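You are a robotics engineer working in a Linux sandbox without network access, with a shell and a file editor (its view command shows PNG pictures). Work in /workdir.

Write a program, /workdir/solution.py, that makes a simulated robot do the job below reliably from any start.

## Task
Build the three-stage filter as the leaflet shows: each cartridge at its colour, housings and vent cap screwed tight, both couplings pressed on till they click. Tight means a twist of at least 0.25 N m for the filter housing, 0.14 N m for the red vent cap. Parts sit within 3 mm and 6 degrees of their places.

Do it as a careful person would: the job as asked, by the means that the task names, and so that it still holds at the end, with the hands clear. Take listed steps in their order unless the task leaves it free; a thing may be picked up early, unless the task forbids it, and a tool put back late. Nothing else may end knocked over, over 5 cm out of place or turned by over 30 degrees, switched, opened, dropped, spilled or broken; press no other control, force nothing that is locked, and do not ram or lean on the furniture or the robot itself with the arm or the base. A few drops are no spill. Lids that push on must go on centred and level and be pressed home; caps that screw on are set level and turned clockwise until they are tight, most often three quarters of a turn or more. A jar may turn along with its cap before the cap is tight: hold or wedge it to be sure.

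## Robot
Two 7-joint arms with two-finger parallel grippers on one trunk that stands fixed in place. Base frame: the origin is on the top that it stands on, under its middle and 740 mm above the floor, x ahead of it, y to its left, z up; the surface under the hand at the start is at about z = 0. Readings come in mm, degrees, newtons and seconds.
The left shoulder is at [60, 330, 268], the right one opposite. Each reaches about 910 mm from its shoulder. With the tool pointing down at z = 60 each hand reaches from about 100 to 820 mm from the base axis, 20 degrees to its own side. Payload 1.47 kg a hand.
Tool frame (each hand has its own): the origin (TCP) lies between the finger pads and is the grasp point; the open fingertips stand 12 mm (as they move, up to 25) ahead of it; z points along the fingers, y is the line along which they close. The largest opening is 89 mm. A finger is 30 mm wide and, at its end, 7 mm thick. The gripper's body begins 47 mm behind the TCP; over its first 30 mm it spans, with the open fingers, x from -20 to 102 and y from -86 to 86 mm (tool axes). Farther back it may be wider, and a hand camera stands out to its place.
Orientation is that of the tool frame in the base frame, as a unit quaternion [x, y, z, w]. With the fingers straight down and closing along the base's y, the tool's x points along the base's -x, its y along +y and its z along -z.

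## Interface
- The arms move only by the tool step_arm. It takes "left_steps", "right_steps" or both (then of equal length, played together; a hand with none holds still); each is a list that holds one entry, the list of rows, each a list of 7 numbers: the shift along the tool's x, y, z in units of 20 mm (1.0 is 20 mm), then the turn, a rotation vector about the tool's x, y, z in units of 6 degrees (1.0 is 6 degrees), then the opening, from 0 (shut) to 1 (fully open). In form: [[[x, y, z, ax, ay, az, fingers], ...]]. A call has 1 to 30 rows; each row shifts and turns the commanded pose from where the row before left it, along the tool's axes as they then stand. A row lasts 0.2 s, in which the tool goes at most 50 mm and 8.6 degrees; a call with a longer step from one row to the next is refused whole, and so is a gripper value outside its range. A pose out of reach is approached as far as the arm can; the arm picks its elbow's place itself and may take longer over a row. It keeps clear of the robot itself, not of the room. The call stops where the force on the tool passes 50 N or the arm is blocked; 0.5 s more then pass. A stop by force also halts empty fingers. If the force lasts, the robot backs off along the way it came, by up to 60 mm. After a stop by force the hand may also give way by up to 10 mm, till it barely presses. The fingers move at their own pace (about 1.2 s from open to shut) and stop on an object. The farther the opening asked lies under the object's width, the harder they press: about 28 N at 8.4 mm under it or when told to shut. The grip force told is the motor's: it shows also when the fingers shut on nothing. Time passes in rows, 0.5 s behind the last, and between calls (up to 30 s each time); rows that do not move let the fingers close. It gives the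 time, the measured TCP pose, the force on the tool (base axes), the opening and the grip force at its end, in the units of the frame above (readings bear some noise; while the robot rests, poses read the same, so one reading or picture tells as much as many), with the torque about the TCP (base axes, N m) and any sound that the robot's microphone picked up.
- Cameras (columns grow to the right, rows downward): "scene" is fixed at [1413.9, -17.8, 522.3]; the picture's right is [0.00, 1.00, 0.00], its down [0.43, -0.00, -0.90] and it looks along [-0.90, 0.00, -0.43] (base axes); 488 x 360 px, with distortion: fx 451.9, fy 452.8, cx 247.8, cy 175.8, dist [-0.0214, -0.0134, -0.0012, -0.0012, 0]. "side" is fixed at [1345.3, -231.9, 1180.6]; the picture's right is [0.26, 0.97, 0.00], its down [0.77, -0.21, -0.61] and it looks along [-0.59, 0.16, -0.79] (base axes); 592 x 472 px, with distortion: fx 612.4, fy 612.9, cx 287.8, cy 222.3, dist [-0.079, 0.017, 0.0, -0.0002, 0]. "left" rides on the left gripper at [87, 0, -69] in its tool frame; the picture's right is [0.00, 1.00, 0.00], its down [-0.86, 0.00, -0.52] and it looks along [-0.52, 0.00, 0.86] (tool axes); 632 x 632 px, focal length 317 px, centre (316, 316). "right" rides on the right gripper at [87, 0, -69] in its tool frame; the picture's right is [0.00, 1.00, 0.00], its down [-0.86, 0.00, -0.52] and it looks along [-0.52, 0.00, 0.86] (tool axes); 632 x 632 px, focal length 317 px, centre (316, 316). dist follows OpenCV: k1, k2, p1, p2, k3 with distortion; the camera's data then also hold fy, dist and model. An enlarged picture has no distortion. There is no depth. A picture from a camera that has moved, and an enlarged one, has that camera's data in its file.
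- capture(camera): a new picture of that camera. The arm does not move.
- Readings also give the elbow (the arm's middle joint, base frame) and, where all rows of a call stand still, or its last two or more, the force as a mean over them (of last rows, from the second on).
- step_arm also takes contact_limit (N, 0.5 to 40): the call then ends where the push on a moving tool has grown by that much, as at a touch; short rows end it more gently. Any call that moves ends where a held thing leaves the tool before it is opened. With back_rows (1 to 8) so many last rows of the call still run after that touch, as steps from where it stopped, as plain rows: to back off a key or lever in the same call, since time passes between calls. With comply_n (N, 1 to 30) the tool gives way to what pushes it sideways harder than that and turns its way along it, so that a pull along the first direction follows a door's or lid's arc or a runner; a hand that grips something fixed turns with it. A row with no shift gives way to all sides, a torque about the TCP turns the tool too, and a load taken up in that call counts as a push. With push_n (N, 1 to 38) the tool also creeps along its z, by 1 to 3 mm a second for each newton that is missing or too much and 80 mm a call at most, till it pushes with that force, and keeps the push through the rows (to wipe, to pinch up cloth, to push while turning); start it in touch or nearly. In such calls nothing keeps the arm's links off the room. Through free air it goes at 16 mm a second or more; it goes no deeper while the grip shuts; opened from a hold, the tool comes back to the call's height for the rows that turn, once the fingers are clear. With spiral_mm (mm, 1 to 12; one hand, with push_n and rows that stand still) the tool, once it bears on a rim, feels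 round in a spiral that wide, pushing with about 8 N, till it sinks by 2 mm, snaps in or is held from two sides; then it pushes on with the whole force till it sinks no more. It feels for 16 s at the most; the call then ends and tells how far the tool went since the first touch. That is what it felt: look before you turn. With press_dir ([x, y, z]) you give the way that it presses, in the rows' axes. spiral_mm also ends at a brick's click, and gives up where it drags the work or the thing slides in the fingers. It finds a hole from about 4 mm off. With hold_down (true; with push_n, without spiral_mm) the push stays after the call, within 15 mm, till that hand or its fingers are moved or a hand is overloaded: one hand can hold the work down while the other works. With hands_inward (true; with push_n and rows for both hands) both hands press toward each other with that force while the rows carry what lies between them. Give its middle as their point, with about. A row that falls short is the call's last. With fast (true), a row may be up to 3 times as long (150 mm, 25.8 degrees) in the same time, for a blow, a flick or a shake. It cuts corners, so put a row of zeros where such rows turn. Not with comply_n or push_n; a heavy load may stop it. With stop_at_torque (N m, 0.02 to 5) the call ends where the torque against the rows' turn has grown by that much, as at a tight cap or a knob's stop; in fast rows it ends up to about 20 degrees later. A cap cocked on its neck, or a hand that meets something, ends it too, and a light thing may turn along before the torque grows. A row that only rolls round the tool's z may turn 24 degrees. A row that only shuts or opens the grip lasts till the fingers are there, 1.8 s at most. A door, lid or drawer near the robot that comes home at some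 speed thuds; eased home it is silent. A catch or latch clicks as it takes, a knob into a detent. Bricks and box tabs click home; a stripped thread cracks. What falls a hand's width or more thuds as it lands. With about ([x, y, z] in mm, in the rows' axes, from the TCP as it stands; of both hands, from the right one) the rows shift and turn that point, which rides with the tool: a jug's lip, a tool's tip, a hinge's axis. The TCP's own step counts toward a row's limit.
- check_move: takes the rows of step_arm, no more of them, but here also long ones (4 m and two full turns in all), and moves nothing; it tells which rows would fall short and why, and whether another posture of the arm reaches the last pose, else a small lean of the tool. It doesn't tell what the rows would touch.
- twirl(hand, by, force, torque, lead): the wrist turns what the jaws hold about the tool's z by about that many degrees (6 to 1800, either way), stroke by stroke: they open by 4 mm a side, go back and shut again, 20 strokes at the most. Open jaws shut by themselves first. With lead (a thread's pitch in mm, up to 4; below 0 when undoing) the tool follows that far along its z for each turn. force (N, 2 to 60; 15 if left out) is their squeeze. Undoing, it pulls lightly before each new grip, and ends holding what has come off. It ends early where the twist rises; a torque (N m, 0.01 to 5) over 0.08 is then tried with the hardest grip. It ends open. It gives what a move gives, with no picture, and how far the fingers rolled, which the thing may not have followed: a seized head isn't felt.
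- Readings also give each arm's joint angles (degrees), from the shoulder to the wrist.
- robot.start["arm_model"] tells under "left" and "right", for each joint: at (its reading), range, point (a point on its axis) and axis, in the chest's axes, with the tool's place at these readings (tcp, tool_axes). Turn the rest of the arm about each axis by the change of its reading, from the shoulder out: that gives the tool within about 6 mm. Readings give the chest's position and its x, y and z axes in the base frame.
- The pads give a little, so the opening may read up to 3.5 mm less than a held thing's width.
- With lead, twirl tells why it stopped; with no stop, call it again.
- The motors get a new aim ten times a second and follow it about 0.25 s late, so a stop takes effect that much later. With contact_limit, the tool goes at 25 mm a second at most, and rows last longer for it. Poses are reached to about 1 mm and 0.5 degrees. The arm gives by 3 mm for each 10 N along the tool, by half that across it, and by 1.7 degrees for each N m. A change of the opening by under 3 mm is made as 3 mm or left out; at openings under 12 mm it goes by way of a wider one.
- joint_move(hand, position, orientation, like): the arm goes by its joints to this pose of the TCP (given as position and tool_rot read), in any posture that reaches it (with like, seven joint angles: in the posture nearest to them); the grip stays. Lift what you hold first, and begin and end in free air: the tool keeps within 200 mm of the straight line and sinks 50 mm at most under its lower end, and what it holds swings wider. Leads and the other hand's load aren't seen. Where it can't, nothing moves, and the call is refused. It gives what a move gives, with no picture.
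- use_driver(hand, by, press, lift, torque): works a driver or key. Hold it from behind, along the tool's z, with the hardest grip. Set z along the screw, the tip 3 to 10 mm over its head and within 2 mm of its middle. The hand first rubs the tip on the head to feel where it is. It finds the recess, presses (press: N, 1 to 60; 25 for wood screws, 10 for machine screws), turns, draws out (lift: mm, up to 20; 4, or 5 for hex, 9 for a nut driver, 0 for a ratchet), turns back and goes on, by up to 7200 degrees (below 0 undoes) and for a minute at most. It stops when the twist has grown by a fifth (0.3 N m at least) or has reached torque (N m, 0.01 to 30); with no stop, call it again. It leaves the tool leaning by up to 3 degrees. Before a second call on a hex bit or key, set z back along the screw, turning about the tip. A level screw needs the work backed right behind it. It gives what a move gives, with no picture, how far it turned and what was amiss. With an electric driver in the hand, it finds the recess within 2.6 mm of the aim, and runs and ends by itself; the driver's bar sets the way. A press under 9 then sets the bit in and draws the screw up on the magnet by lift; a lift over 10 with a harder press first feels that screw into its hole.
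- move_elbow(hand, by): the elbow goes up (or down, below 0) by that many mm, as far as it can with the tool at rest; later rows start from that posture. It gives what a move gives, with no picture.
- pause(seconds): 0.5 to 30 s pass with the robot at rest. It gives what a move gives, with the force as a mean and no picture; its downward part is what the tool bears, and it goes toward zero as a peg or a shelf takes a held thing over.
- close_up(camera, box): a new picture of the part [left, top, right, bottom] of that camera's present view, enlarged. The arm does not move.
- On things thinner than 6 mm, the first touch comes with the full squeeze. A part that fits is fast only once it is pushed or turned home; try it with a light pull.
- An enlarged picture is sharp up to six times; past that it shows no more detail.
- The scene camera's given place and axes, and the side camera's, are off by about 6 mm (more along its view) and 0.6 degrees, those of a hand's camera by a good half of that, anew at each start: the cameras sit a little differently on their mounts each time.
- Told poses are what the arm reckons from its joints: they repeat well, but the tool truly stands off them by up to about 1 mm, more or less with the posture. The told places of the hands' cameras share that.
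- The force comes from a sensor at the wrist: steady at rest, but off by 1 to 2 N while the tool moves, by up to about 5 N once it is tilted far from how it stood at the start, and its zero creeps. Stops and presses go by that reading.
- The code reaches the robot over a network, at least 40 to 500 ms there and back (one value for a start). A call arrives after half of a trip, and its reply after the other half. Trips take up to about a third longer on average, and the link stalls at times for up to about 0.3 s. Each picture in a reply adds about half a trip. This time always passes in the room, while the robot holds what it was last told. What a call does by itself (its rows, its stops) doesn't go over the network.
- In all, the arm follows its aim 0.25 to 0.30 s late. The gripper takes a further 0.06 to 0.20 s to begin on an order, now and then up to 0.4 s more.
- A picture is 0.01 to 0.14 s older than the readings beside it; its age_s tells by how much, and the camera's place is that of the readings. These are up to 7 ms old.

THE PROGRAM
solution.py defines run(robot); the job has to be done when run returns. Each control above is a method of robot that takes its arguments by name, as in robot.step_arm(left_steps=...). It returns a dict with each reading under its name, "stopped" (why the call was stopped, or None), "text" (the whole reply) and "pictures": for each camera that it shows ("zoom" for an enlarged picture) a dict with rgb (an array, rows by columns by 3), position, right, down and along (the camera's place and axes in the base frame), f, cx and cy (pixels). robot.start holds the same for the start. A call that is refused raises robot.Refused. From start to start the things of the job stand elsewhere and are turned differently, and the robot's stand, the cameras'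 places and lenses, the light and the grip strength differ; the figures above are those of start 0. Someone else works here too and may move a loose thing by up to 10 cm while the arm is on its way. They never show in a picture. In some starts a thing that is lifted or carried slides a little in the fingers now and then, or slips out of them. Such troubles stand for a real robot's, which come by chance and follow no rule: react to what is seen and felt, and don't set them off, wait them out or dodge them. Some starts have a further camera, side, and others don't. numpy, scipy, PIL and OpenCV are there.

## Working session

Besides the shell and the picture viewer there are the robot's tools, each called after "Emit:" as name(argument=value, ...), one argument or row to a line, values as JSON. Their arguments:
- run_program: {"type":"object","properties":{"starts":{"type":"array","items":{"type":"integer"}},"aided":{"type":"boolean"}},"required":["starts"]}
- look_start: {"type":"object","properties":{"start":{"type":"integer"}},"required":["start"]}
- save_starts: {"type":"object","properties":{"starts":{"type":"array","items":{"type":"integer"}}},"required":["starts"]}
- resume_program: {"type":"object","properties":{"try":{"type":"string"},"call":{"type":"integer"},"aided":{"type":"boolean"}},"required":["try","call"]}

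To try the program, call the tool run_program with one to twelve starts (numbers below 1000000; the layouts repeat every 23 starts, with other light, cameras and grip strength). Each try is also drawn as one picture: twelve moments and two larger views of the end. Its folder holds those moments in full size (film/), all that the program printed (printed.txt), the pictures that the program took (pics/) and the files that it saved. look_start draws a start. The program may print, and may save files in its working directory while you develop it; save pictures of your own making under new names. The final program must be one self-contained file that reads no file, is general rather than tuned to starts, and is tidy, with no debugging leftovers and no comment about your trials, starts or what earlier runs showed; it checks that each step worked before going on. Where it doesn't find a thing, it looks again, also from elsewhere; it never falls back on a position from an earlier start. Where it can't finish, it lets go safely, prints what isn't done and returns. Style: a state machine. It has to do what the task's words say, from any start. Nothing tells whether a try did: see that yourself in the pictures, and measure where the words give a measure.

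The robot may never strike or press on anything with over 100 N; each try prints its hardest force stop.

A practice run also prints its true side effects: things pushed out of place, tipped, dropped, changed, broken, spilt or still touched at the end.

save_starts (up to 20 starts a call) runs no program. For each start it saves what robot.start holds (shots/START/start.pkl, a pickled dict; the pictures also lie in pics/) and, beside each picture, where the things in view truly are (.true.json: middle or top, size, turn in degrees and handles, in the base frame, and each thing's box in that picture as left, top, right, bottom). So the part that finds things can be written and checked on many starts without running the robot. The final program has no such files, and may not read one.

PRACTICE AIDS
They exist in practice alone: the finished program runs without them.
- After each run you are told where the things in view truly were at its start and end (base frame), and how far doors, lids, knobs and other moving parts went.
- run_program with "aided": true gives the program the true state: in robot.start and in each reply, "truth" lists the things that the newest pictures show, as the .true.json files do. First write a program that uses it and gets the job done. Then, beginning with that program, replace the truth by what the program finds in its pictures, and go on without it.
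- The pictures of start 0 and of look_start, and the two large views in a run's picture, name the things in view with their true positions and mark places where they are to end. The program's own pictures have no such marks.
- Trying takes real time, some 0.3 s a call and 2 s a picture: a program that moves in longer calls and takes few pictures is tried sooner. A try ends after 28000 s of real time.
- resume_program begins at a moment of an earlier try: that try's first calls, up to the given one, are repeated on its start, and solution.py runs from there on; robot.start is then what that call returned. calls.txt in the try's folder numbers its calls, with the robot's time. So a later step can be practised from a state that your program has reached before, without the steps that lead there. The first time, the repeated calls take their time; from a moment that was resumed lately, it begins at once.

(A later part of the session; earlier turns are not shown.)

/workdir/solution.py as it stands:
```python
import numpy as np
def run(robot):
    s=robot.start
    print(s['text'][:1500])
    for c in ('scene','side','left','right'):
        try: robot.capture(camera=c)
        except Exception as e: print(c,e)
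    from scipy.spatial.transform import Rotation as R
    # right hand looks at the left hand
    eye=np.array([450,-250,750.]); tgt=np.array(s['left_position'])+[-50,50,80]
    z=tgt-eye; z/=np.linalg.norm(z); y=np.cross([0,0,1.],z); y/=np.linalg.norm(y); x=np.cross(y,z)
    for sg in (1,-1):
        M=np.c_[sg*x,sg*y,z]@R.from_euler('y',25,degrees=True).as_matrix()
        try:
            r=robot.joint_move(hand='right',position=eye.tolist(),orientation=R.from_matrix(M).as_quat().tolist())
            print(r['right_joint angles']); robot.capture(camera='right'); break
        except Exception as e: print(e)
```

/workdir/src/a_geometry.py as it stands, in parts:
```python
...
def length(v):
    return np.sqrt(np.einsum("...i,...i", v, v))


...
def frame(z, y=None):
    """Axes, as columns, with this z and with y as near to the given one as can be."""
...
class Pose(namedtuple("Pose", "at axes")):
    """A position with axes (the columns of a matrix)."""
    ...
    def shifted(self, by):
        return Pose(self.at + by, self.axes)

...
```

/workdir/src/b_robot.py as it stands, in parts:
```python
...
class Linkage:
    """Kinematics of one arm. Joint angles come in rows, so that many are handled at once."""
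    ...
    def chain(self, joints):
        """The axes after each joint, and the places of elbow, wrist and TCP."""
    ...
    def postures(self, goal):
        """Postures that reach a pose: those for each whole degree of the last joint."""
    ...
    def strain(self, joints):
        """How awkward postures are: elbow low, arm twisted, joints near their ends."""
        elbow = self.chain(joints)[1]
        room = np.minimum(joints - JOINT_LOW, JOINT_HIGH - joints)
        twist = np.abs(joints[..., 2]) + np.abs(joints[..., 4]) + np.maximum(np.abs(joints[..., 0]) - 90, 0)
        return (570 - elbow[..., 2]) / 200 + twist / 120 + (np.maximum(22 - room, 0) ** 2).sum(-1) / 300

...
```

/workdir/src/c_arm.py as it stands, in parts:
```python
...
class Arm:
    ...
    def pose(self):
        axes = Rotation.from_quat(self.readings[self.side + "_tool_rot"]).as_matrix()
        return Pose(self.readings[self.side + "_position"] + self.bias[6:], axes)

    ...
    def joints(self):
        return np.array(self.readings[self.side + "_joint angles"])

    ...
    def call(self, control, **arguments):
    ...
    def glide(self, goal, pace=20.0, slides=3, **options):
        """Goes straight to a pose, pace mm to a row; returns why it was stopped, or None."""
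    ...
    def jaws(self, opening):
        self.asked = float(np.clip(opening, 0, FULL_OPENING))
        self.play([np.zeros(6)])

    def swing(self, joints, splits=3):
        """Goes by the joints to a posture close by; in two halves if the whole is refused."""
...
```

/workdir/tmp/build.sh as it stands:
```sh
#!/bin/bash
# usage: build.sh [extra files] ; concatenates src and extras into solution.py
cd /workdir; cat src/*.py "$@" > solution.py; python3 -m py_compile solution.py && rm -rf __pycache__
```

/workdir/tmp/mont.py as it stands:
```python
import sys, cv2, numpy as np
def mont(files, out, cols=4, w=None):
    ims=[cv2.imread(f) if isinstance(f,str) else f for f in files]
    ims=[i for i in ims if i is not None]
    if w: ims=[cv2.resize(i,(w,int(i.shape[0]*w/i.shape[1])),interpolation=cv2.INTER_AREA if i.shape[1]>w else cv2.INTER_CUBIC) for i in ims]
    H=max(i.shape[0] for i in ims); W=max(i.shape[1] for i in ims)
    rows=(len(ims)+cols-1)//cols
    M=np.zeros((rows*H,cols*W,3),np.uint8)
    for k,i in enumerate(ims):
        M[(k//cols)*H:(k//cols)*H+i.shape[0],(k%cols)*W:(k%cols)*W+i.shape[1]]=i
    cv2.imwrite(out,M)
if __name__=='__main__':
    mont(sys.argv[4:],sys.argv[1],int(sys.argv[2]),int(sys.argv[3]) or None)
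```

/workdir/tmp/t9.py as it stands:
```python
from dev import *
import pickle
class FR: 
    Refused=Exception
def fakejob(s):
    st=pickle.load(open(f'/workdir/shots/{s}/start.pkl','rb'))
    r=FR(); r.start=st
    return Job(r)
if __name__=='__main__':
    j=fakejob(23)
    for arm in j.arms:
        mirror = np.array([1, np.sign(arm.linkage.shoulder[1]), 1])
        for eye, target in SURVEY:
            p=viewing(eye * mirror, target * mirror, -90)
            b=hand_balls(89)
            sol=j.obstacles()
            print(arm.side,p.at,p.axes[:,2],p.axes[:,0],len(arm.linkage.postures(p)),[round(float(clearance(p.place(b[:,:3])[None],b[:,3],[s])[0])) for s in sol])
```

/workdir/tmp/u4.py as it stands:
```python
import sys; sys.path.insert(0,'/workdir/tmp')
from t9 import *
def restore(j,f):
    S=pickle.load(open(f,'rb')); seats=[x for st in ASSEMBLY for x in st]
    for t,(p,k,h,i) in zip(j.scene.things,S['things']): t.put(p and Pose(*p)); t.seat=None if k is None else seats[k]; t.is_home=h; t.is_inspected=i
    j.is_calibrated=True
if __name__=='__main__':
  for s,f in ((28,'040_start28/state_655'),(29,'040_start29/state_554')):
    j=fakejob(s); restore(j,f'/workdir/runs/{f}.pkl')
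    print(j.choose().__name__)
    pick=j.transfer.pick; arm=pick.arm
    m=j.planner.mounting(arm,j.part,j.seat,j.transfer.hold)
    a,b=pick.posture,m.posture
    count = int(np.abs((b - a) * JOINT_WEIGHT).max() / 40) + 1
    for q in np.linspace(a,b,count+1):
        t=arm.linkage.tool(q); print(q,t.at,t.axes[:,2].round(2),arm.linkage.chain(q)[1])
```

Emit:
resume_program(
  try="080_start164",
  call=614,
)

```text
start 164: the program ran to its end; ended at 1316 s after 6 calls; force stops 1, the hardest at 64 N; side effects: none; picture: runs/081_start164/film.png
truly, at the start (base frame, mm): red seal ring middle [455.0, -114.0, 21.0], turned -4.0 degrees; white sediment cartridge middle [213.0, -120.0, 42.0], turned 8.0 degrees; red seal ring middle [540.0, -119.0, 21.0], turned -4.0 degrees; black carbon cartridge middle [343.0, -222.0, 42.0], turned -57.0 degrees; red seal ring middle [624.0, -124.0, 21.0], turned -4.0 degrees; orange ceramic cartridge middle [179.0, -246.0, 42.0], turned -153.0 degrees; filter housing middle [888.0, 122.0, 29.0], turned 88.0 degrees; filter housing middle [855.0, -180.0, 29.0], turned 21.0 degrees; filter housing middle [813.0, -45.0, 29.0], turned -111.0 degrees; blue hose coupling middle [280.0, -83.0, 13.0], turned -75.0 degrees; green hose coupling middle [120.0, -59.0, 13.0], turned -12.0 degrees; red vent cap middle [700.0, -214.0, 10.0], turned -36.0 degrees; filter leaflet middle [539.0, 170.0, 133.0], turned 7.0 degrees; seal board middle [540.0, -119.0, 11.0], turned -4.0 degrees
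truly, at the end (base frame, mm): red seal ring middle [590.0, -9.0, 37.0], turned -51.0 degrees; white sediment cartridge middle [410.0, -10.0, 93.0], turned 6.0 degrees; red seal ring middle [499.0, -10.0, 37.0], turned -93.0 degrees; black carbon cartridge middle [500.0, -11.0, 93.0], turned -57.0 degrees; red seal ring middle [409.0, -10.0, 37.0], turned -53.0 degrees; orange ceramic cartridge middle [590.0, -11.0, 93.0], turned 134.0 degrees; filter housing middle [878.0, 122.0, 29.0], turned 168.0 degrees; filter housing middle [500.0, -10.0, 96.0], turned -82.0 degrees; filter housing middle [410.0, -10.0, 96.0], turned 118.0 degrees; blue hose coupling middle [280.0, -83.0, 13.0], turned -75.0 degrees; green hose coupling middle [120.0, -59.0, 13.0], turned -12.0 degrees; red vent cap middle [657.0, 10.0, 56.0], turned 61.0 degrees
t: 1311.0
left_position: [608.7, 400.1, 697.4]
left_tool_rot: [0.826, -0.313, 0.439, 0.165]
left_contact_force: [0.3, -0.1, -0.5]
left_torque: [-0.02, -0.03, 0.0]
left_opening: 58.7
left_gripper_force: 0.1
left_joint angles: [134.5, -37.9, -82.0, 21.3, -29.7, 96.2, -31.2]
left_elbow: [219.0, 418.1, 504.1]
right_position: [383.6, -329.4, 766.9]
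right_tool_rot: [0.906, 0.001, 0.423, 0.0]
right_contact_force: [-1.8, -0.6, 1.1]
right_torque: [0.03, -0.07, 0.05]
right_opening: 88.3
right_gripper_force: 0.1
right_joint angles: [0.4, -25.1, -0.1, 65.3, -0.2, 89.7, 0.1]
right_elbow: [-16.9, -331.1, 555.9]
the left forearm leant on something, up to 53 N
chest position: [0.3, 0.0, 268.1]
chest axes: [[1.0, -0.0001, -0.0001], [0.0001, 1.0, 0.0], [0.0001, 0.0, 1.0]]
stops so far: 1, the hardest at 64 N
stopped (left hand): the force on the tool passed its limit at 64 N (the readings are from after the stop); the commanded pose is now the measured one
[-19.8, 6.7, -9.4, 48.4, 82.0, 118.3, 118.5]
```

```bash
cd /workdir; cp tmp/sol_080.py solution.py; ls runs/081_start164/pics; python3 tmp/mont.py tmp/m.png 3 600 runs/081_start164/pics/*.png
```

```text
671_scene.json
671_scene.png
672_side.json
672_side.png
673_left.json
673_left.png
674_right.json
674_right.png
676_right.json
676_right.png
```

View /workdir/tmp/m.png

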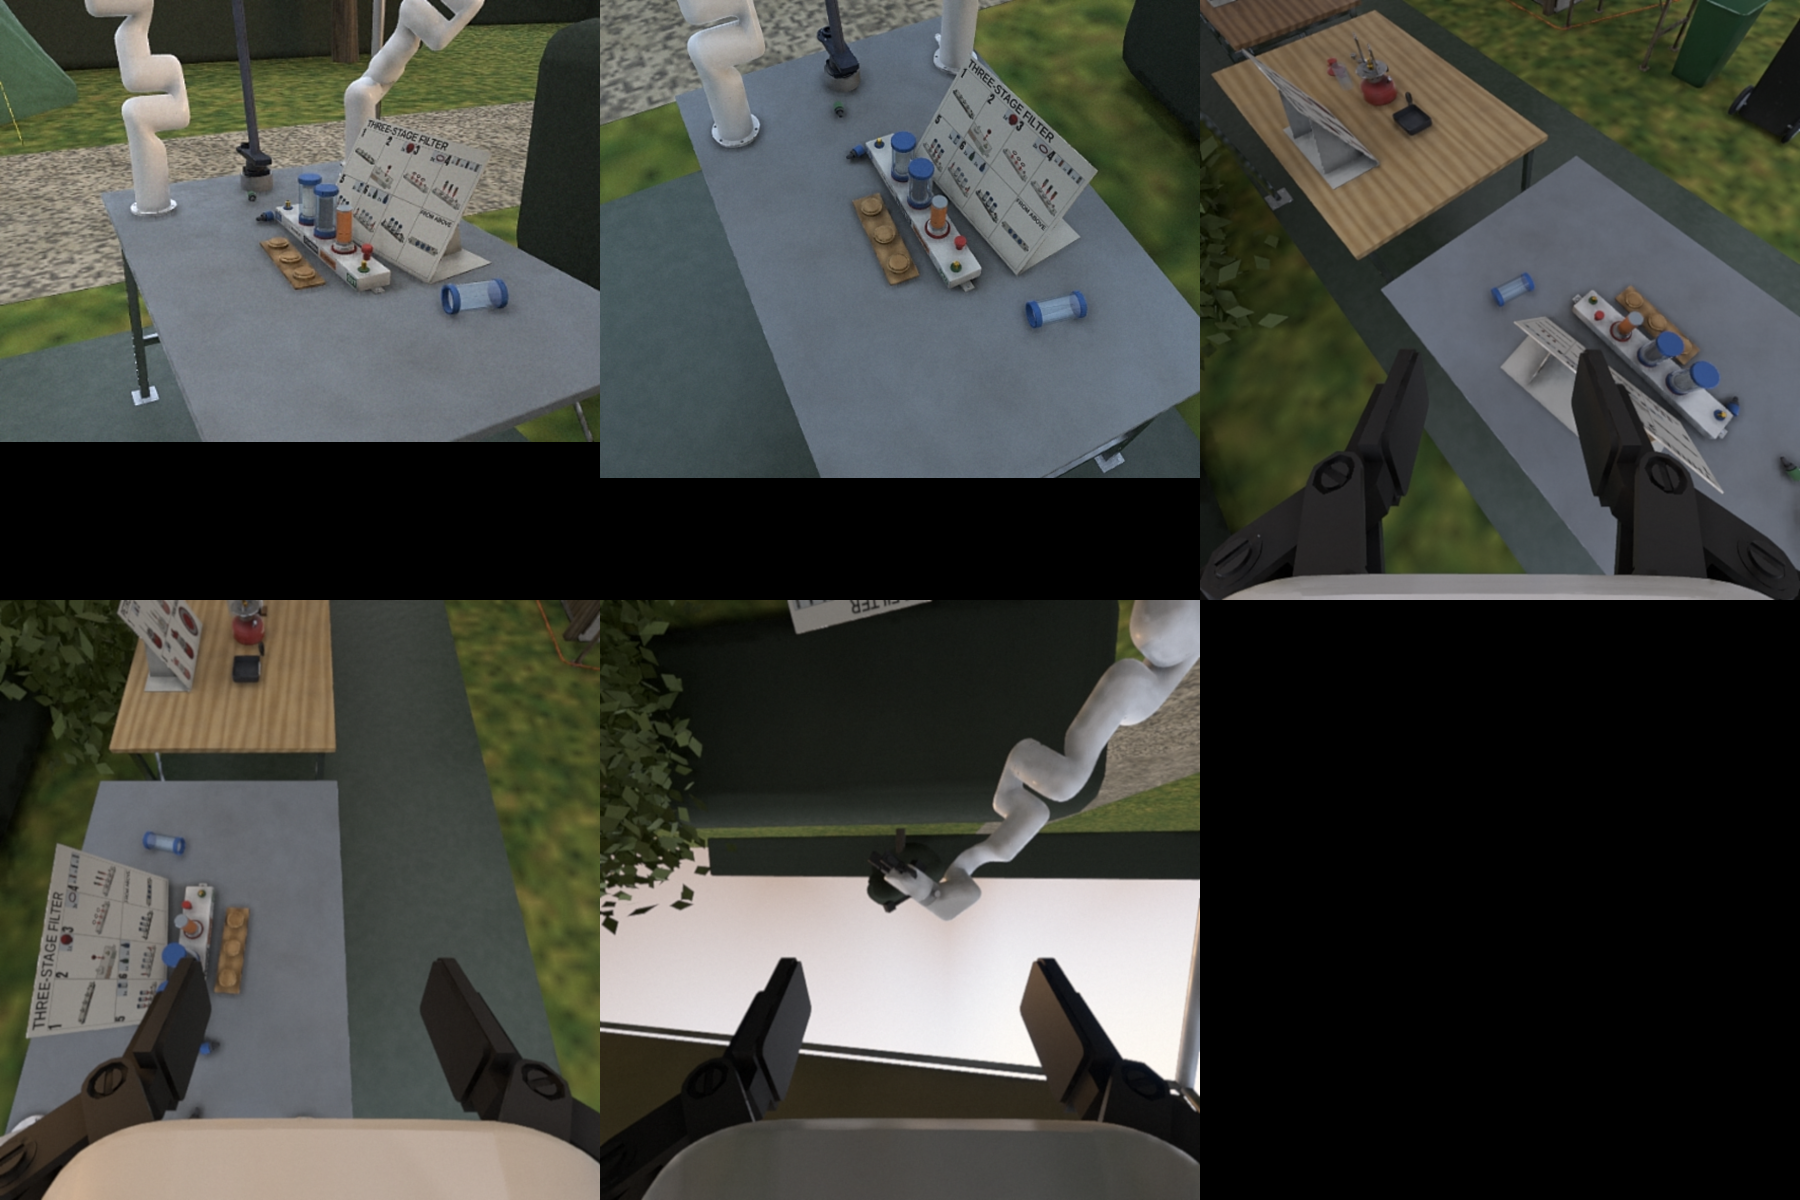

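```bash
cd /workdir; python3 - <<'EOF'
import cv2,json
im=cv2.imread('runs/081_start164/pics/676_right.png'); im=im[::-1,::-1]
c=im[270:632,0:400]; c=cv2.resize(c,None,fx=3,fy=3,interpolation=cv2.INTER_CUBIC); c=(255*(c/255.)**0.6).astype('uint8')
cv2.imwrite('tmp/m.png',c)
EOF
grep -rl "leant" runs/*/printed.txt runs/*/log.txt 2>/dev/null | head; grep -h -E "passed its limit|blocked" runs/0[5-7]*/log.txt | grep -v SETBACK | cut -c1-200
```

```text
runs/081_start164/printed.txt
    #147 step_arm right [143.2 199.7  43.2] F [-0.2  0.   0.2] o 51.5 stopped in row 4 (right hand): the force on the tool passed its limit at 50 N (the readings are from after the stop); the commande
    #866 step_arm right [701.3 -21.7  94.6] F [1.8 0.4 2.3] o 12.0 stopped in row 1 (right hand): the arm was blocked; the commanded pose is now the measured one 
    #913 step_arm right [700.8 -21.9  94.5] F [ 1.1 -0.7  2. ] o 12.0 stopped in row 1 (right hand): the arm was blocked; the commanded pose is now the measured one 
    #960 step_arm right [700.7 -21.8  94.5] F [1.6 0.3 2.6] o 12.0 stopped in row 1 (right hand): the arm was blocked; the commanded pose is now the measured one 
    #1009 step_arm right [700.5 -22.2  94.5] F [1.4 0.  2.1] o 12.0 stopped in row 1 (right hand): the arm was blocked; the commanded pose is now the measured one 
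    #626 step_arm left [597.8  -5.2 135.8] F [-1.6  0.3 -1.4] o 54.7 stopped in row 2 (left hand): the arm was blocked (forearm on something outside); the commanded pose is now the measured one 
    #632 step_arm left [597.   -5.4 135.5] F [-0.5  0.5 -1. ] o 54.7 stopped in row 1 (left hand): the arm was blocked (forearm on something outside); the commanded pose is now the measured one 
    #643 joint_move left [770.  244.1 218.7] F [-0.1  1.6  5.3] o 89.9 stopped (left hand): the force on the tool passed its limit at 60 N (the readings are from after the stop); the commanded pose is
    #647 joint_move left [434.8 472.6 537. ] F [0.  0.6 1. ] o 88.8 stopped (left hand): the arm was blocked (forearm on something outside); the commanded pose is now the measured one 
    #650 joint_move left [430.5 462.3 520.5] F [-0.2  0.8  1. ] o 88.8 stopped (left hand): the arm was blocked (forearm on something outside); the commanded pose is now the measured one 
    #473 joint_move left [115.2   8.7 777.4] F [-0.2 -1.  -1. ] o 88.7 stopped (left hand): the force on the tool passed its limit at 69 N (the readings are from after the stop) (hand on the other arm
```

View /workdir/tmp/m.png

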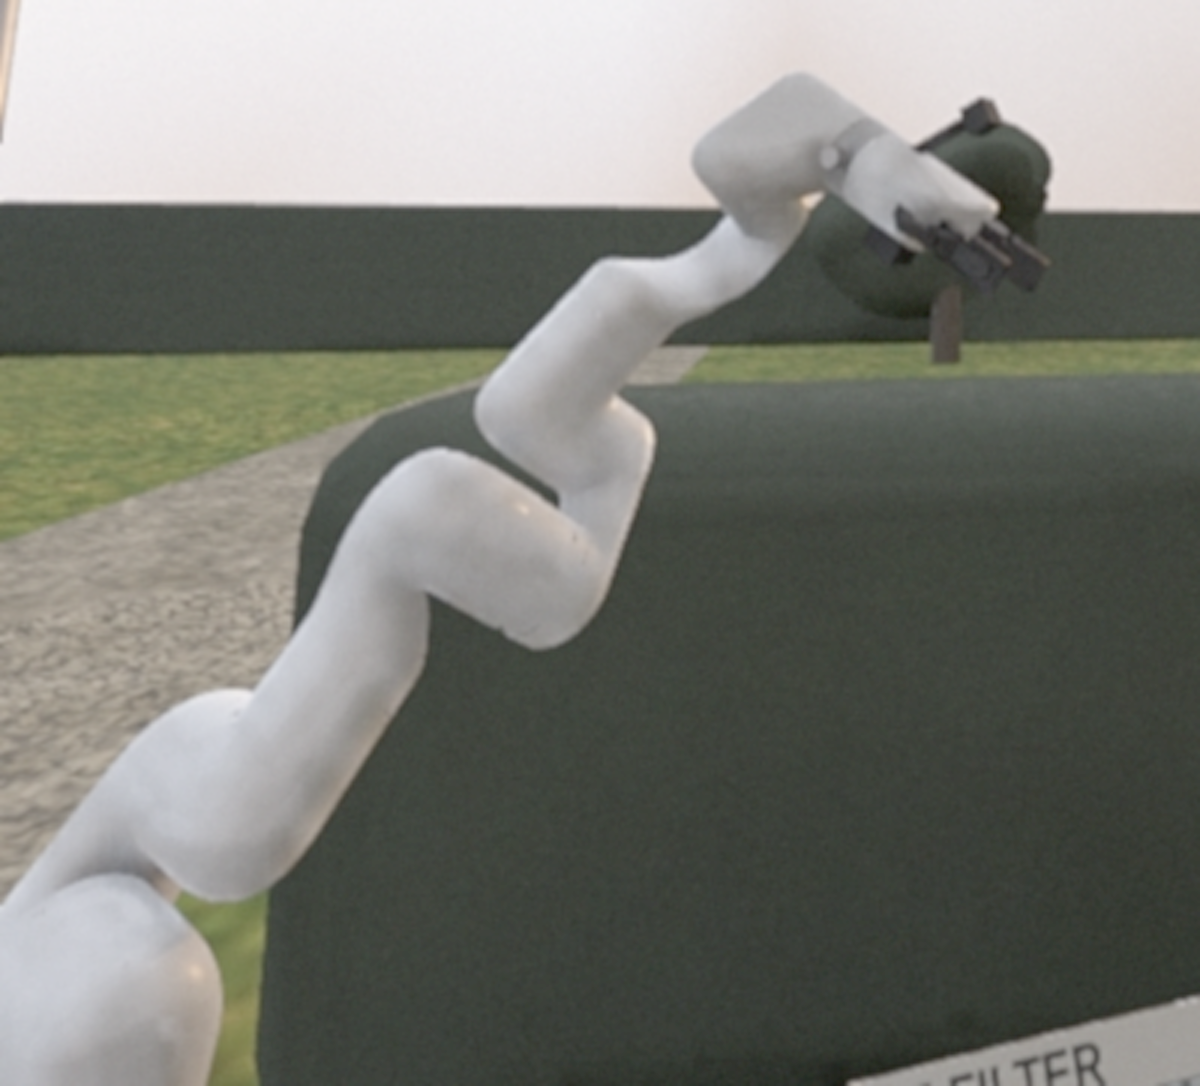

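```bash
cd /workdir; grep -l -E "forearm on something" runs/*/log.txt; f=$(grep -l -E "434.8 472.6 537" runs/*/log.txt); echo $f; grep -n -B14 -A10 "#643 joint_move left" $f | cut -c1-260 | head -70
```

```text
runs/040_start29/log.txt
runs/058_start73/log.txt
runs/066_start108/log.txt
runs/066_start108/log.txt
```

```bash
cd /workdir; grep -n -B16 -A8 "434.8 472.6 537" runs/066_start108/log.txt | cut -c1-260; grep -n -B6 -A3 "forearm on some" runs/040_start29/log.txt runs/058_start73/log.txt | cut -c1-240 | head -60; grep -h "manifold" runs/066_start108/log.txt | head -2
```

```text
586-    #634 step_arm right [541.3  -9.8 169. ] F [ 0.3  0.  -0.1] o 71.0  
587-    #635 step_arm right [541.   -9.9 161.1] F [ 0.   0.2 -0.1] o 70.3  
588-    #636 twirl right [540.5 -10.2 159. ] F [0.  0.2 0. ] o 70.3  ['fingers rolled: 360.0', 'strokes: 3'] j7 68.9 
589-    #637 twirl right [539.9  -9.9 157.2] F [ 0.4  0.2 -0.2] o 70.3  ['fingers rolled: 360.0', 'strokes: 4'] j7 71.5 
590-    #638 twirl right [539.9  -9.9 155.2] F [ 0.   0.2 -0.4] o 70.3  ['fingers rolled: 360.0', 'strokes: 4'] j7 72.4 
591-    #639 twirl right [540.2 -10.1 155.2] F [ 0.3  0.1 -0.2] o 70.0 the twist at the wrist rose to the torque asked for ['fingers rolled: 2.0', 'strokes: 2'] j7 80.5 
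592-    #640 step_arm right [540.2 -10.1 155.3] F [ 0.2  0.1 -0.2] o 70.0  
593-    #641 step_arm right [540.  -10.6 251. ] F [ 0.3  0.  -0.1] o 70.0  
594-check call 641 t=1522 cpu=90 wall=1226 housing
595-    #642 joint_move right [23. 30. -1. 79. 24. 82. 62.] [555. -24. 223.]
596-    #643 step_arm right [554.9 -24.7 223.5] F [0.2 0.7 0.6] o 88.8  
597-  050_check housing ok=True sc=0.56 at [539.6  -8.9  96.6] tilt 0.9 moved [-0.8  0.8  0.6] 0.9 err [-0.4  1.1  0.6] ttilt 0
598-choose call 645 t=1526 cpu=91 wall=1229 
599-inspect call 645 t=1526 cpu=91 wall=1229 blue coupling
600-    #646 joint_move left [ 16. -21. -13.  78.  10.  92. -46.] [440. 290. 643.]
601-    #647 joint_move left [ -8. -18. -26.  92.  20.  93. -92.] [426. 500. 521.]
602:    #647 joint_move left [434.8 472.6 537. ] F [0.  0.6 1. ] o 88.8 stopped (left hand): the arm was blocked (forearm on something outside); the commanded pose is now the measured one 
603-SETBACK the left arm was stopped: stopped (left hand): the arm was blocked (forearm on something outside); the commanded pose is now the measured one
604-recover call 647 t=1532 cpu=92 wall=1233 blue coupling
605-    #648 step_arm left [434.6 472.3 537. ] F [0.1 0.7 0.8] o 88.8  
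606-    #649 step_arm left [434.9 474.3 555.2] F [-0.3  0.5  0.9] o 88.8  
607-choose call 649 t=1535 cpu=92 wall=1235 
608-inspect call 649 t=1535 cpu=92 wall=1235 blue coupling
609-    #650 joint_move left [  -6.  -19.  -22.  112.   15.   97. -117.] [384. 436. 371.] OFF [  3.4   1.   -2.7 -21.7   3.   -0.5  21.8]
610-    #650 joint_move left [430.5 462.3 520.5] F [-0.2  0.8  1. ] o 88.8 stopped (left hand): the arm was blocked (forearm on something outside); the commanded pose is now the measured one 
runs/040_start29/log.txt-402-    #581 step_arm right [ 585.2 -195.4  339.4] F [-0.7  0.5 -1.4] o 55.2  
runs/040_start29/log.txt-403-    #582 step_arm right [ 584.3 -195.8  294.2] F [-0.4  0.4 -1.2] o 55.2  
runs/040_start29/log.txt-404-    #583 step_arm right [ 582.5 -196.1  248.7] F [-0.4  0.5 -1.4] o 55.2  
runs/040_start29/log.txt-405-    #584 step_arm right [ 580.3 -195.9  202.2] F [-0.4  0.5 -1.3] o 55.2  
runs/040_start29/log.txt-406-    #585 step_arm right [ 578.7 -196.4  156.7] F [-0.5  0.6 -1.5] o 55.2  
runs/040_start29/log.txt-407-    #586 step_arm right [ 576.7 -197.1  110.9] F [-0.4  0.7 -1.3] o 55.2  
runs/040_start29/log.txt:408:    #587 step_arm right [ 575.4 -197.6   84.1] F [-0.3  0.6 -1.3] o 55.2 stopped in row 22 (right hand): the arm was blocked (forearm on something outside); the commanded pose is now the measured one 
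runs/040_start29/log.txt-409-    #588 step_arm right [ 575.5 -197.7   84.3] F [-0.1  0.2  0. ] o 65.2  
runs/040_start29/log.txt-410-    #589 step_arm right [ 575.6 -197.9  178.9] F [-0.3  0.6 -0.5] o 65.2  heard: thud 
runs/040_start29/log.txt-411-choose call 589 t=1758 cpu=187 wall=2979 
--
runs/058_start73/log.txt-589-  050_set_on_seat housing sc=0.67>0.67 at [588.8 -11.1 232.5] tilt 0.1 moved [0. 0. 0.] 0.0 err [-1.2 -1.1 -2.5] ttilt 0
runs/058_start73/log.txt-590-    #621 step_arm left [592.6  -4.  247.3] F [ 0.3  0.4 -0.8] o 54.7  
runs/058_start73/log.txt-591-    #622 step_arm left [592.   -3.8 231. ] F [ 0.   0.5 -0.9] o 54.7  
runs/058_start73/log.txt-592-    #623 step_arm left [592.2  -3.8 195.3] F [ 0.1  0.4 -1.1] o 54.7  
runs/058_start73/log.txt-593-    #624 step_arm left [591.9  -4.  159.3] F [-0.1  0.3 -0.9] o 54.7  
runs/058_start73/log.txt-594-    #625 step_arm left [596.4  -4.2 134.1] F [ 0.1  0.4 -0.5] o 54.7  
runs/058_start73/log.txt:595:    #626 step_arm left [597.8  -5.2 135.8] F [-1.6  0.3 -1.4] o 54.7 stopped in row 2 (left hand): the arm was blocked (forearm on something outside); the commanded pose is now the measured one 
runs/058_start73/log.txt-596-    #627 step_arm left [597.9  -5.2 135.9] F [-2.6  0.2 -2. ] o 54.7  
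runs/058_start73/log.txt-597-    #628 step_arm left [597.7  -5.2 135.9] F [-2.9  0.4 -1.2] o 54.7  
runs/058_start73/log.txt-598-    #629 step_arm left [597.7  -5.2 135.9] F [-3.3  0.5 -0.8] o 54.7  
runs/058_start73/log.txt-599-    #630 step_arm left [597.4  -5.2 135.7] F [-3.7  0.9 -0.7] o 54.7  
runs/058_start73/log.txt-600-    #631 step_arm left [597.4  -5.2 135.7] F [-4.2  0.9 -0.7] o 54.7  
runs/058_start73/log.txt:601:    #632 step_arm left [597.   -5.4 135.5] F [-0.5  0.5 -1. ] o 54.7 stopped in row 1 (left hand): the arm was blocked (forearm on something outside); the commanded pose is now the measured one 
runs/058_start73/log.txt-602-    #633 step_arm left [597.1  -5.3 135.5] F [-0.2  0.4 -0.1] o 64.9  
runs/058_start73/log.txt-603-    #634 step_arm left [596.9  -4.8 262.2] F [ 0.   0.  -0.4] o 64.9  
runs/058_start73/log.txt-604-screw_tight call 634 t=1422 cpu=67 wall=1268 housing
  manifold [451.  -11.5   0. ] 0.02 [[2.92, -3.58, -0.82, 0.17, -0.06, -0.09, 0.16, -0.3, -0.52], [-2.92, 0.02, 1.69, 0.14, 0.31, -0.04, -0.2, 0.32, -0.62]] missing []
  manifold [450.4  -9.8   0. ] 0.02 [[1.4, -2.24, -0.08, 0.33, -0.06, 0.05, 0.78, 0.01, -0.08], [0.77, -0.79, 2.04, 0.12, 0.08, -0.18, -0.78, -0.01, -0.15]] missing []
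```

```bash
cd /workdir/tmp; cat > x11.py <<'EOF'
from u4 import *
L=Linkage('left')
for q in ([-5,-18,-24,90,19,93,-87],[-2.6,-18,-24.7,90.3,18,96.5,-95],[134.5,-37.9,-82,21.3,-29.7,96.2,-31.2],[132,-28,-82,16,-29,104,-31]):
    q=np.array(q,float); ax,e,w,t=L.chain(q); print(e.round(),w.round(),t.round())
EOF
python3 x11.py; cd ..; ls runs/066_start108/pics | tail -20; grep -n -A12 "#650 joint_move left .430" runs/066_start108/log.txt | cut -c1-200; python3 tmp/mont.py tmp/m.png 2 700 runs/066_start108/film/10* runs/066_start108/film/09* runs/066_start108/pics/$(ls runs/066_start108/pics | grep png | head -1) shots/16/pics/000_scene.png
```

```text
[ 13. 347. 561.] [274. 510. 732.] [437. 475. 535.]
[ 14. 350. 561.] [280. 505. 730.] [428. 460. 523.]
[219. 418. 504.] [402. 530. 782.] [608. 400. 698.]
[186. 393. 530.] [310. 500. 841.] [525. 386. 754.]
674_zoom.json
674_zoom.png
701_zoom.json
701_zoom.png
713_zoom.json
713_zoom.png
718_zoom.json
718_zoom.png
723_zoom.json
723_zoom.png
729_zoom.json
729_zoom.png
735_zoom.json
735_zoom.png
746_zoom.json
746_zoom.png
809_zoom.json
809_zoom.png
821_zoom.json
821_zoom.png
610:    #650 joint_move left [430.5 462.3 520.5] F [-0.2  0.8  1. ] o 88.8 stopped (left hand): the arm was blocked (forearm on something outside); the commanded pose is now the measured one 
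611-SETBACK the left arm was stopped: stopped (left hand): the arm was blocked (forearm on something outside); the commanded pose is now the measured one
612-recover call 650 t=1537 cpu=93 wall=1237 blue coupling
613-    #651 step_arm left [430.1 462.1 520.2] F [-0.3  0.6  0.8] o 88.8  
614-    #652 step_arm left [429.8 463.6 539.7] F [-0.2  0.7  0.7] o 88.8  
615-choose call 652 t=1540 cpu=93 wall=1239 
616-inspect call 652 t=1540 cpu=93 wall=1239 blue coupling
617-    #653 joint_move left [  -6.  -17.  -18.  116.   17.   89. -123.] [418. 412. 346.]
618-    #654 joint_move left [  -9.  -19.  -10.  146.   15.   78. -152.] [309. 347. 166.]
619-    #655 joint_move left [   2.  -12.  -11.  152.   21.   75. -155.] [274. 276. 121.]
620-    #658 joint_move left [  14.  -23.   -8.  141.    2.  103. -156.] [222. 300. 228.]
621-    #659 joint_move left [  52.  -12.    5.  133.  -12.  118. -149.] [185. 231. 269.]
622-    #660 joint_move left [  81.   -8.   -1.  141.  -16.   77. -156.] [169.  85. 139.]
```

View /workdir/tmp/m.png

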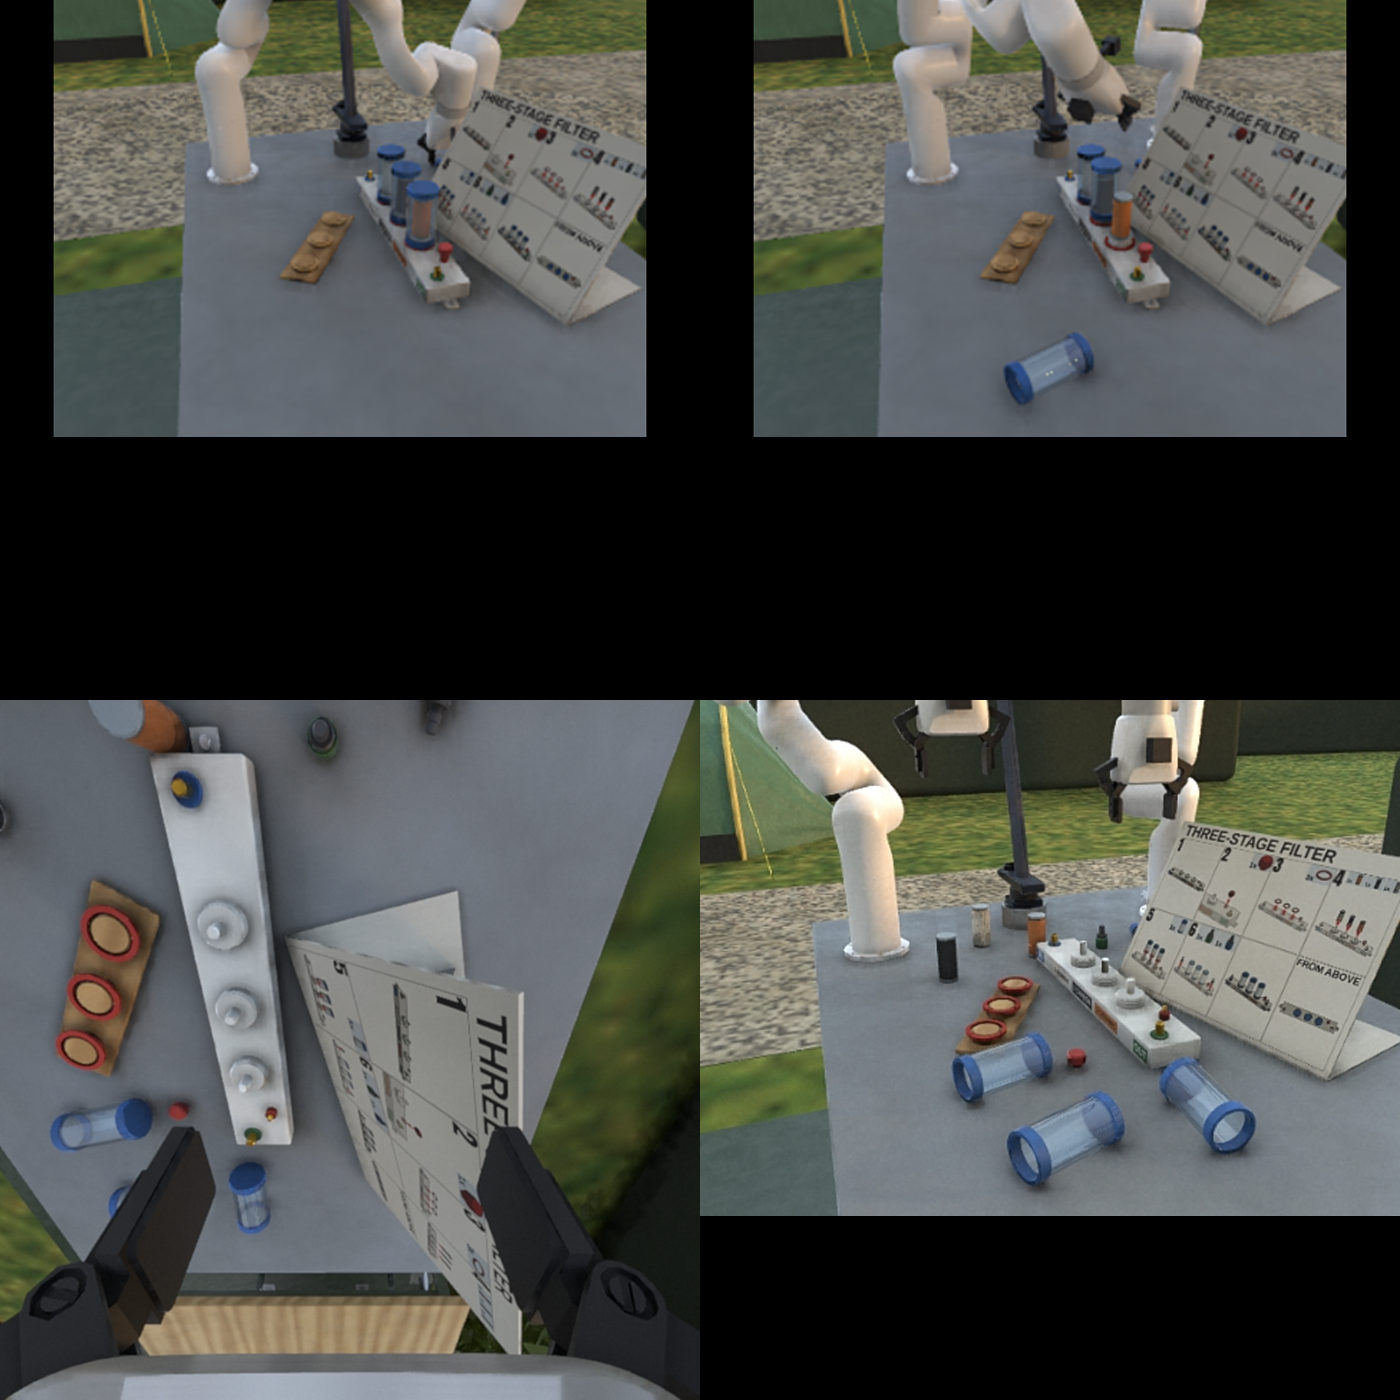

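```bash
cd /workdir; cat > tmp/z_probe.py <<'EOF'
def run(robot):
    S=dict(robot.start); S['pictures']={c:robot.capture(camera=c)['pictures'][c] for c in('left','right')}
    L,R=Arm(robot,'left',S),Arm(robot,'right',S)
    L.asked=L.opening
    def show(tag,st):
        ax,e,w,t=L.linkage.chain(L.joints); print(tag,'tcp',L.pose.at.round(),'wrist',w.round(),'elbow',e.round(),L.joints.round(),L.force,st,[l for l in S['text'].split('\n') if 'leant' in l])
    show('start',None)
    q0=L.joints
    for k in range(1,9):
        q=q0+np.array([146,-65,-79,28,-33,75,-34.]-q0)*k/24
        try: L.swing(q); show('on',None)
        except Setback as e: show('on',e); break
    st=L.glide(L.aim.shifted([-100,-120,0]),10.,contact_limit=6); show('in',st)
    L.swing(np.array([100,-14,-48,35,-29,88,-28.])); L.swing(np.array([60,-14,-28,45,-19,88,-18.])); L.swing(np.array([20,-20,-10,60,0,88,0.])); L.swing(np.array([0,-25,0,65,0,90,0.])); show('folded',None)
    for x,z in ((300,750),(420,780),(200,750),(350,600),(550,700)):
        g=Pose(np.array([x,380.,z]),frame([0.2,0.9,0.3],[1,0,0]))
        Q=L.linkage.postures(g)
        if not len(Q): print('no',x,z); continue
        q=Q[(L.linkage.strain(Q)+length(Q-L.joints)/200).argmin()]
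        try:
            for j in np.linspace(L.joints,q,5)[1:]: L.swing(j)
        except Setback as e: show('way',e); break
        robot.capture(camera='left')
        st=L.glide(g.shifted([0,330,0]),5.,contact_limit=4); show(f'probe {x} {z}',st)
        L.glide(g,20.)
EOF
tmp/build.sh tmp/z_probe.py
```

```text
(no output)
```

Emit:
resume_program(
  try="080_start164",
  call=614,
)

```text
start 164: the program ran to its end; ended at 1376 s after 42 calls; force stops 1, the hardest at 64 N; side effects: none; picture: runs/082_start164/film.png
truly, at the start (base frame, mm): red seal ring middle [455.0, -114.0, 21.0], turned -4.0 degrees; white sediment cartridge middle [213.0, -120.0, 42.0], turned 8.0 degrees; red seal ring middle [540.0, -119.0, 21.0], turned -4.0 degrees; black carbon cartridge middle [343.0, -222.0, 42.0], turned -57.0 degrees; red seal ring middle [624.0, -124.0, 21.0], turned -4.0 degrees; orange ceramic cartridge middle [179.0, -246.0, 42.0], turned -153.0 degrees; filter housing middle [888.0, 122.0, 29.0], turned 88.0 degrees; filter housing middle [855.0, -180.0, 29.0], turned 21.0 degrees; filter housing middle [813.0, -45.0, 29.0], turned -111.0 degrees; blue hose coupling middle [280.0, -83.0, 13.0], turned -75.0 degrees; green hose coupling middle [120.0, -59.0, 13.0], turned -12.0 degrees; red vent cap middle [700.0, -214.0, 10.0], turned -36.0 degrees; filter leaflet middle [539.0, 170.0, 133.0], turned 7.0 degrees; seal board middle [540.0, -119.0, 11.0], turned -4.0 degrees
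truly, at the end (base frame, mm): red seal ring middle [590.0, -9.0, 37.0], turned -51.0 degrees; white sediment cartridge middle [410.0, -10.0, 93.0], turned 6.0 degrees; red seal ring middle [499.0, -10.0, 37.0], turned -93.0 degrees; black carbon cartridge middle [500.0, -11.0, 93.0], turned -57.0 degrees; red seal ring middle [409.0, -10.0, 37.0], turned -53.0 degrees; orange ceramic cartridge middle [590.0, -11.0, 93.0], turned 134.0 degrees; filter housing middle [878.0, 122.0, 29.0], turned 168.0 degrees; filter housing middle [500.0, -10.0, 96.0], turned -82.0 degrees; filter housing middle [410.0, -10.0, 96.0], turned 118.0 degrees; blue hose coupling middle [280.0, -83.0, 13.0], turned -75.0 degrees; green hose coupling middle [120.0, -59.0, 13.0], turned -12.0 degrees; red vent cap middle [657.0, 10.0, 56.0], turned 61.0 degrees
start tcp [609. 400. 697.] wrist [402. 530. 782.] elbow [219. 418. 504.] [134. -38. -82.  21. -30.  96. -31.] [ 0.3 -0.1 -0.5] None ['the left forearm leant on something, up to 53 N']
on tcp [614. 396. 694.] wrist [409. 529. 777.] elbow [218. 425. 502.] [132. -39. -81.  24. -28.  94. -31.] [ 0.1 -0.2 -0.4] None ['the left forearm leant on something, up to 22 N']
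on tcp [616. 396. 692.] wrist [411. 528. 776.] elbow [218. 425. 502.] [133. -39. -82.  24. -28.  94. -31.] [-0.1 -0.3 -0.4] the left arm was stopped: stopped (left hand): the arm was blocked; the commanded pose is now the measured one ['the left forearm leant on something, up to 27 N']
in tcp [616. 393. 692.] wrist [412. 526. 776.] elbow [213. 432. 502.] [130. -39. -80.  28. -28.  93. -30.] [-0.1 -0.4 -0.3] stopped in row 1 (left hand): the arm was blocked; the commanded pose is now the measured one ['the left forearm leant on something, up to 25 N']
folded tcp [382. 330. 768.] wrist [144. 330. 868.] elbow [-17. 330. 556.] [  0. -25.  -0.  65.   0.  90.   0.] [ 0.1 -0.4 -0.3] None []
probe 300 750 tcp [300. 626. 750.] wrist [323. 382. 666.] elbow [ 17. 252. 552.] [-48. -26.  23. 108.  82. -52. -88.] [-0.7 -1.8 -1.6] stopped in row 21 (left hand): the force on the tool changed by as much as was asked; the commanded pose now lies on the row's line, as far along as the tool got []
probe 420 780 tcp [420. 710. 780.] wrist [323. 510. 649.] elbow [217. 214. 492.] [-131.  -47.   52.  103.   -5.   -2.   38.] [-0.5 -0.8 -0.8] None []
way tcp [253. 371. 768.] wrist [171. 171. 627.] elbow [ 24.  42. 335.] [-79. -86.  22. 126. -14.  34.  28.] [-0.2 -0.7 -0.8] joint_move was refused: it found no way there; nothing moved []
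```

```bash
cd /workdir; ls runs/082_start164/pics; python3 tmp/mont.py tmp/m.png 2 632 runs/082_start164/pics/*.png
```

```text
672_left.json
672_left.png
673_right.json
673_right.png
685_left.json
685_left.png
693_left.json
693_left.png
```

View /workdir/tmp/m.png

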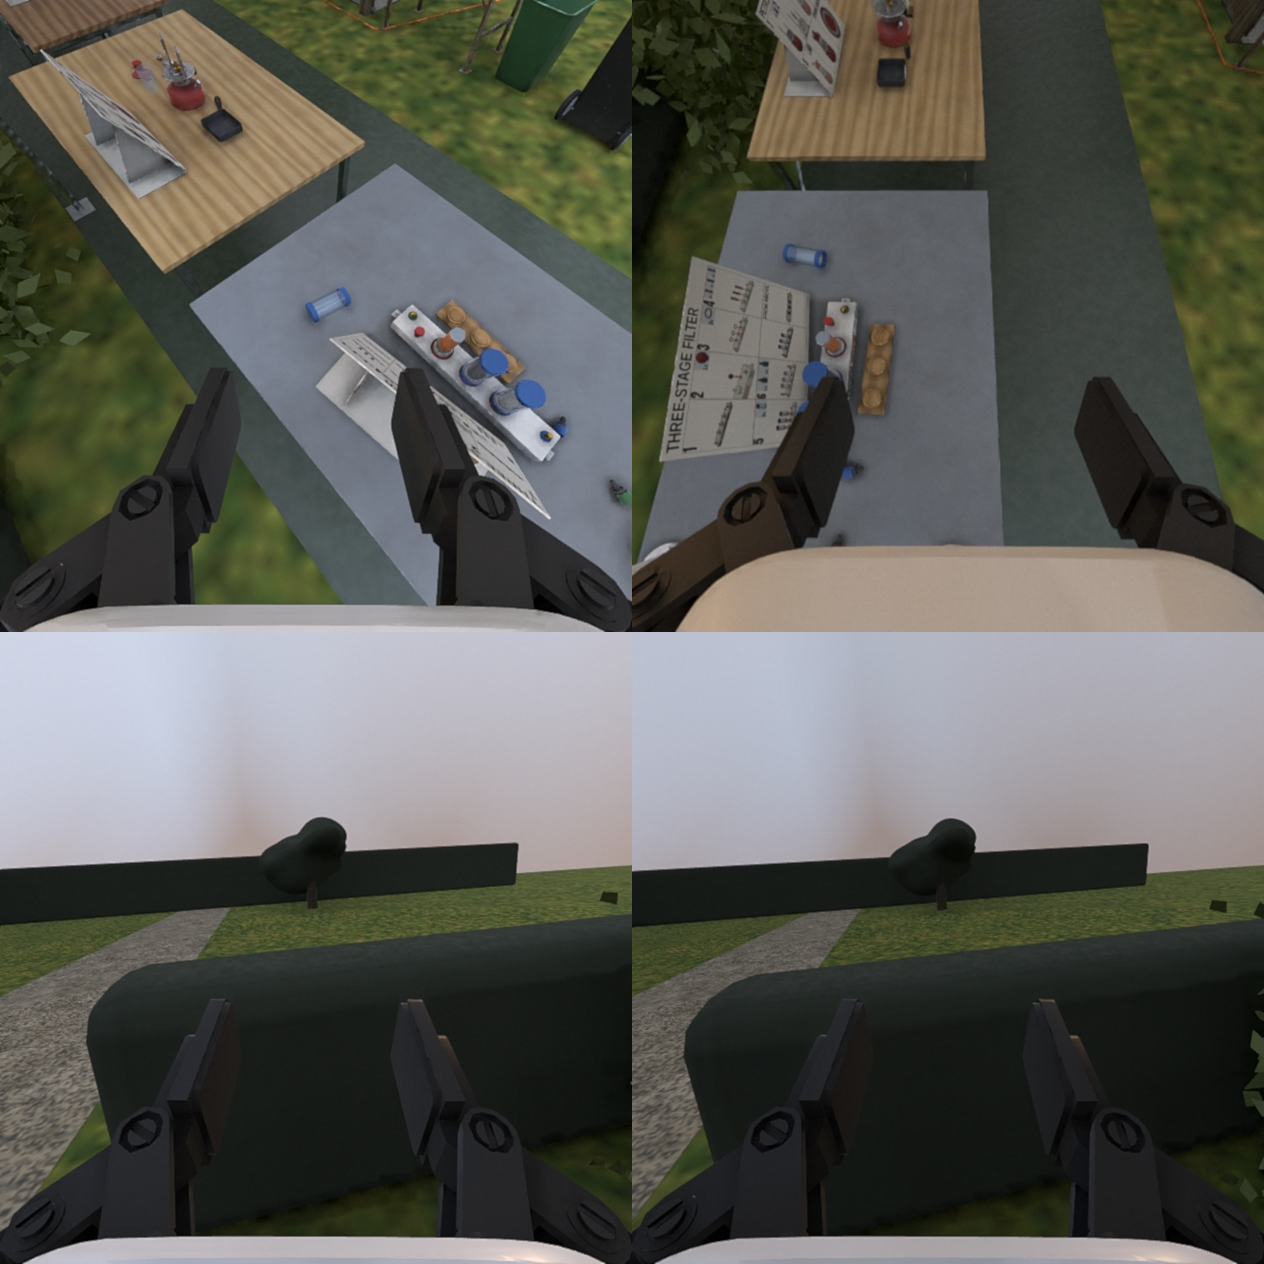

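```bash
cd /workdir; cat > tmp/z_probe.py <<'EOF'
def run(robot):
    np.set_printoptions(precision=2,suppress=True)
    S=dict(robot.start); S['pictures']={c:robot.capture(camera=c)['pictures'][c] for c in('left','right')}
    L,R=Arm(robot,'left',S),Arm(robot,'right',S)
    L.asked=L.opening
    def show(tag,st):
        ax,e,w,t=L.linkage.chain(L.joints); print(tag,'tcp',L.pose.at.round(),'wrist',w.round(),'elbow',e.round(),L.joints.round(),L.force,S['left_torque'],(st or '')[-130:-80],[l for l in S['text'].split('\n') if 'leant' in l])
    L.swing(np.array([100,-14,-48,35,-29,88,-28.])); L.swing(np.array([60,-14,-28,45,-19,88,-18.])); L.swing(np.array([20,-20,-10,60,0,88,0.])); L.swing(np.array([0,-25,0,65,0,90,0.])); L.jaws(0)
    R.swing(np.array([0,-25,0,65,0,90,0.]))
    g=Pose(np.array([300,440.,750]),frame([0.2,0.9,0.3],[1,0,0]))
    Q=L.linkage.postures(g); q=Q[(L.linkage.strain(Q)+length(Q-L.joints)/200).argmin()]
    for j in np.linspace(L.joints,q,5)[1:]: L.swing(j)
    for x,z in ((300,750),(300,820),(360,820),(360,750),(420,750),(420,680),(360,680),(300,680),(240,680),(240,750),(240,820)):
        g=Pose(np.array([x,440.,z]),g.axes)
        st=L.glide(g,20.); L.call('pause',seconds=0.5); f0=L.force; t0=np.array(S['left_torque'])
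        if st: show('way',st)
        st=L.glide(g.shifted([0,270,0]),5.,contact_limit=6); show(f'probe {x} {z}',st)
        if st:
            L.glide(L.aim.shifted([0,4,0]),1.); L.call('pause',seconds=0.5); F=L.force-f0; T=np.array(S['left_torque'])-t0
            print('   F',F,'T',T,'point',(L.pose.at+1000*np.cross(F,T)/(F@F)).round())
        L.glide(g,20.)
EOF
tmp/build.sh tmp/z_probe.py
```

```text
(no output)
```

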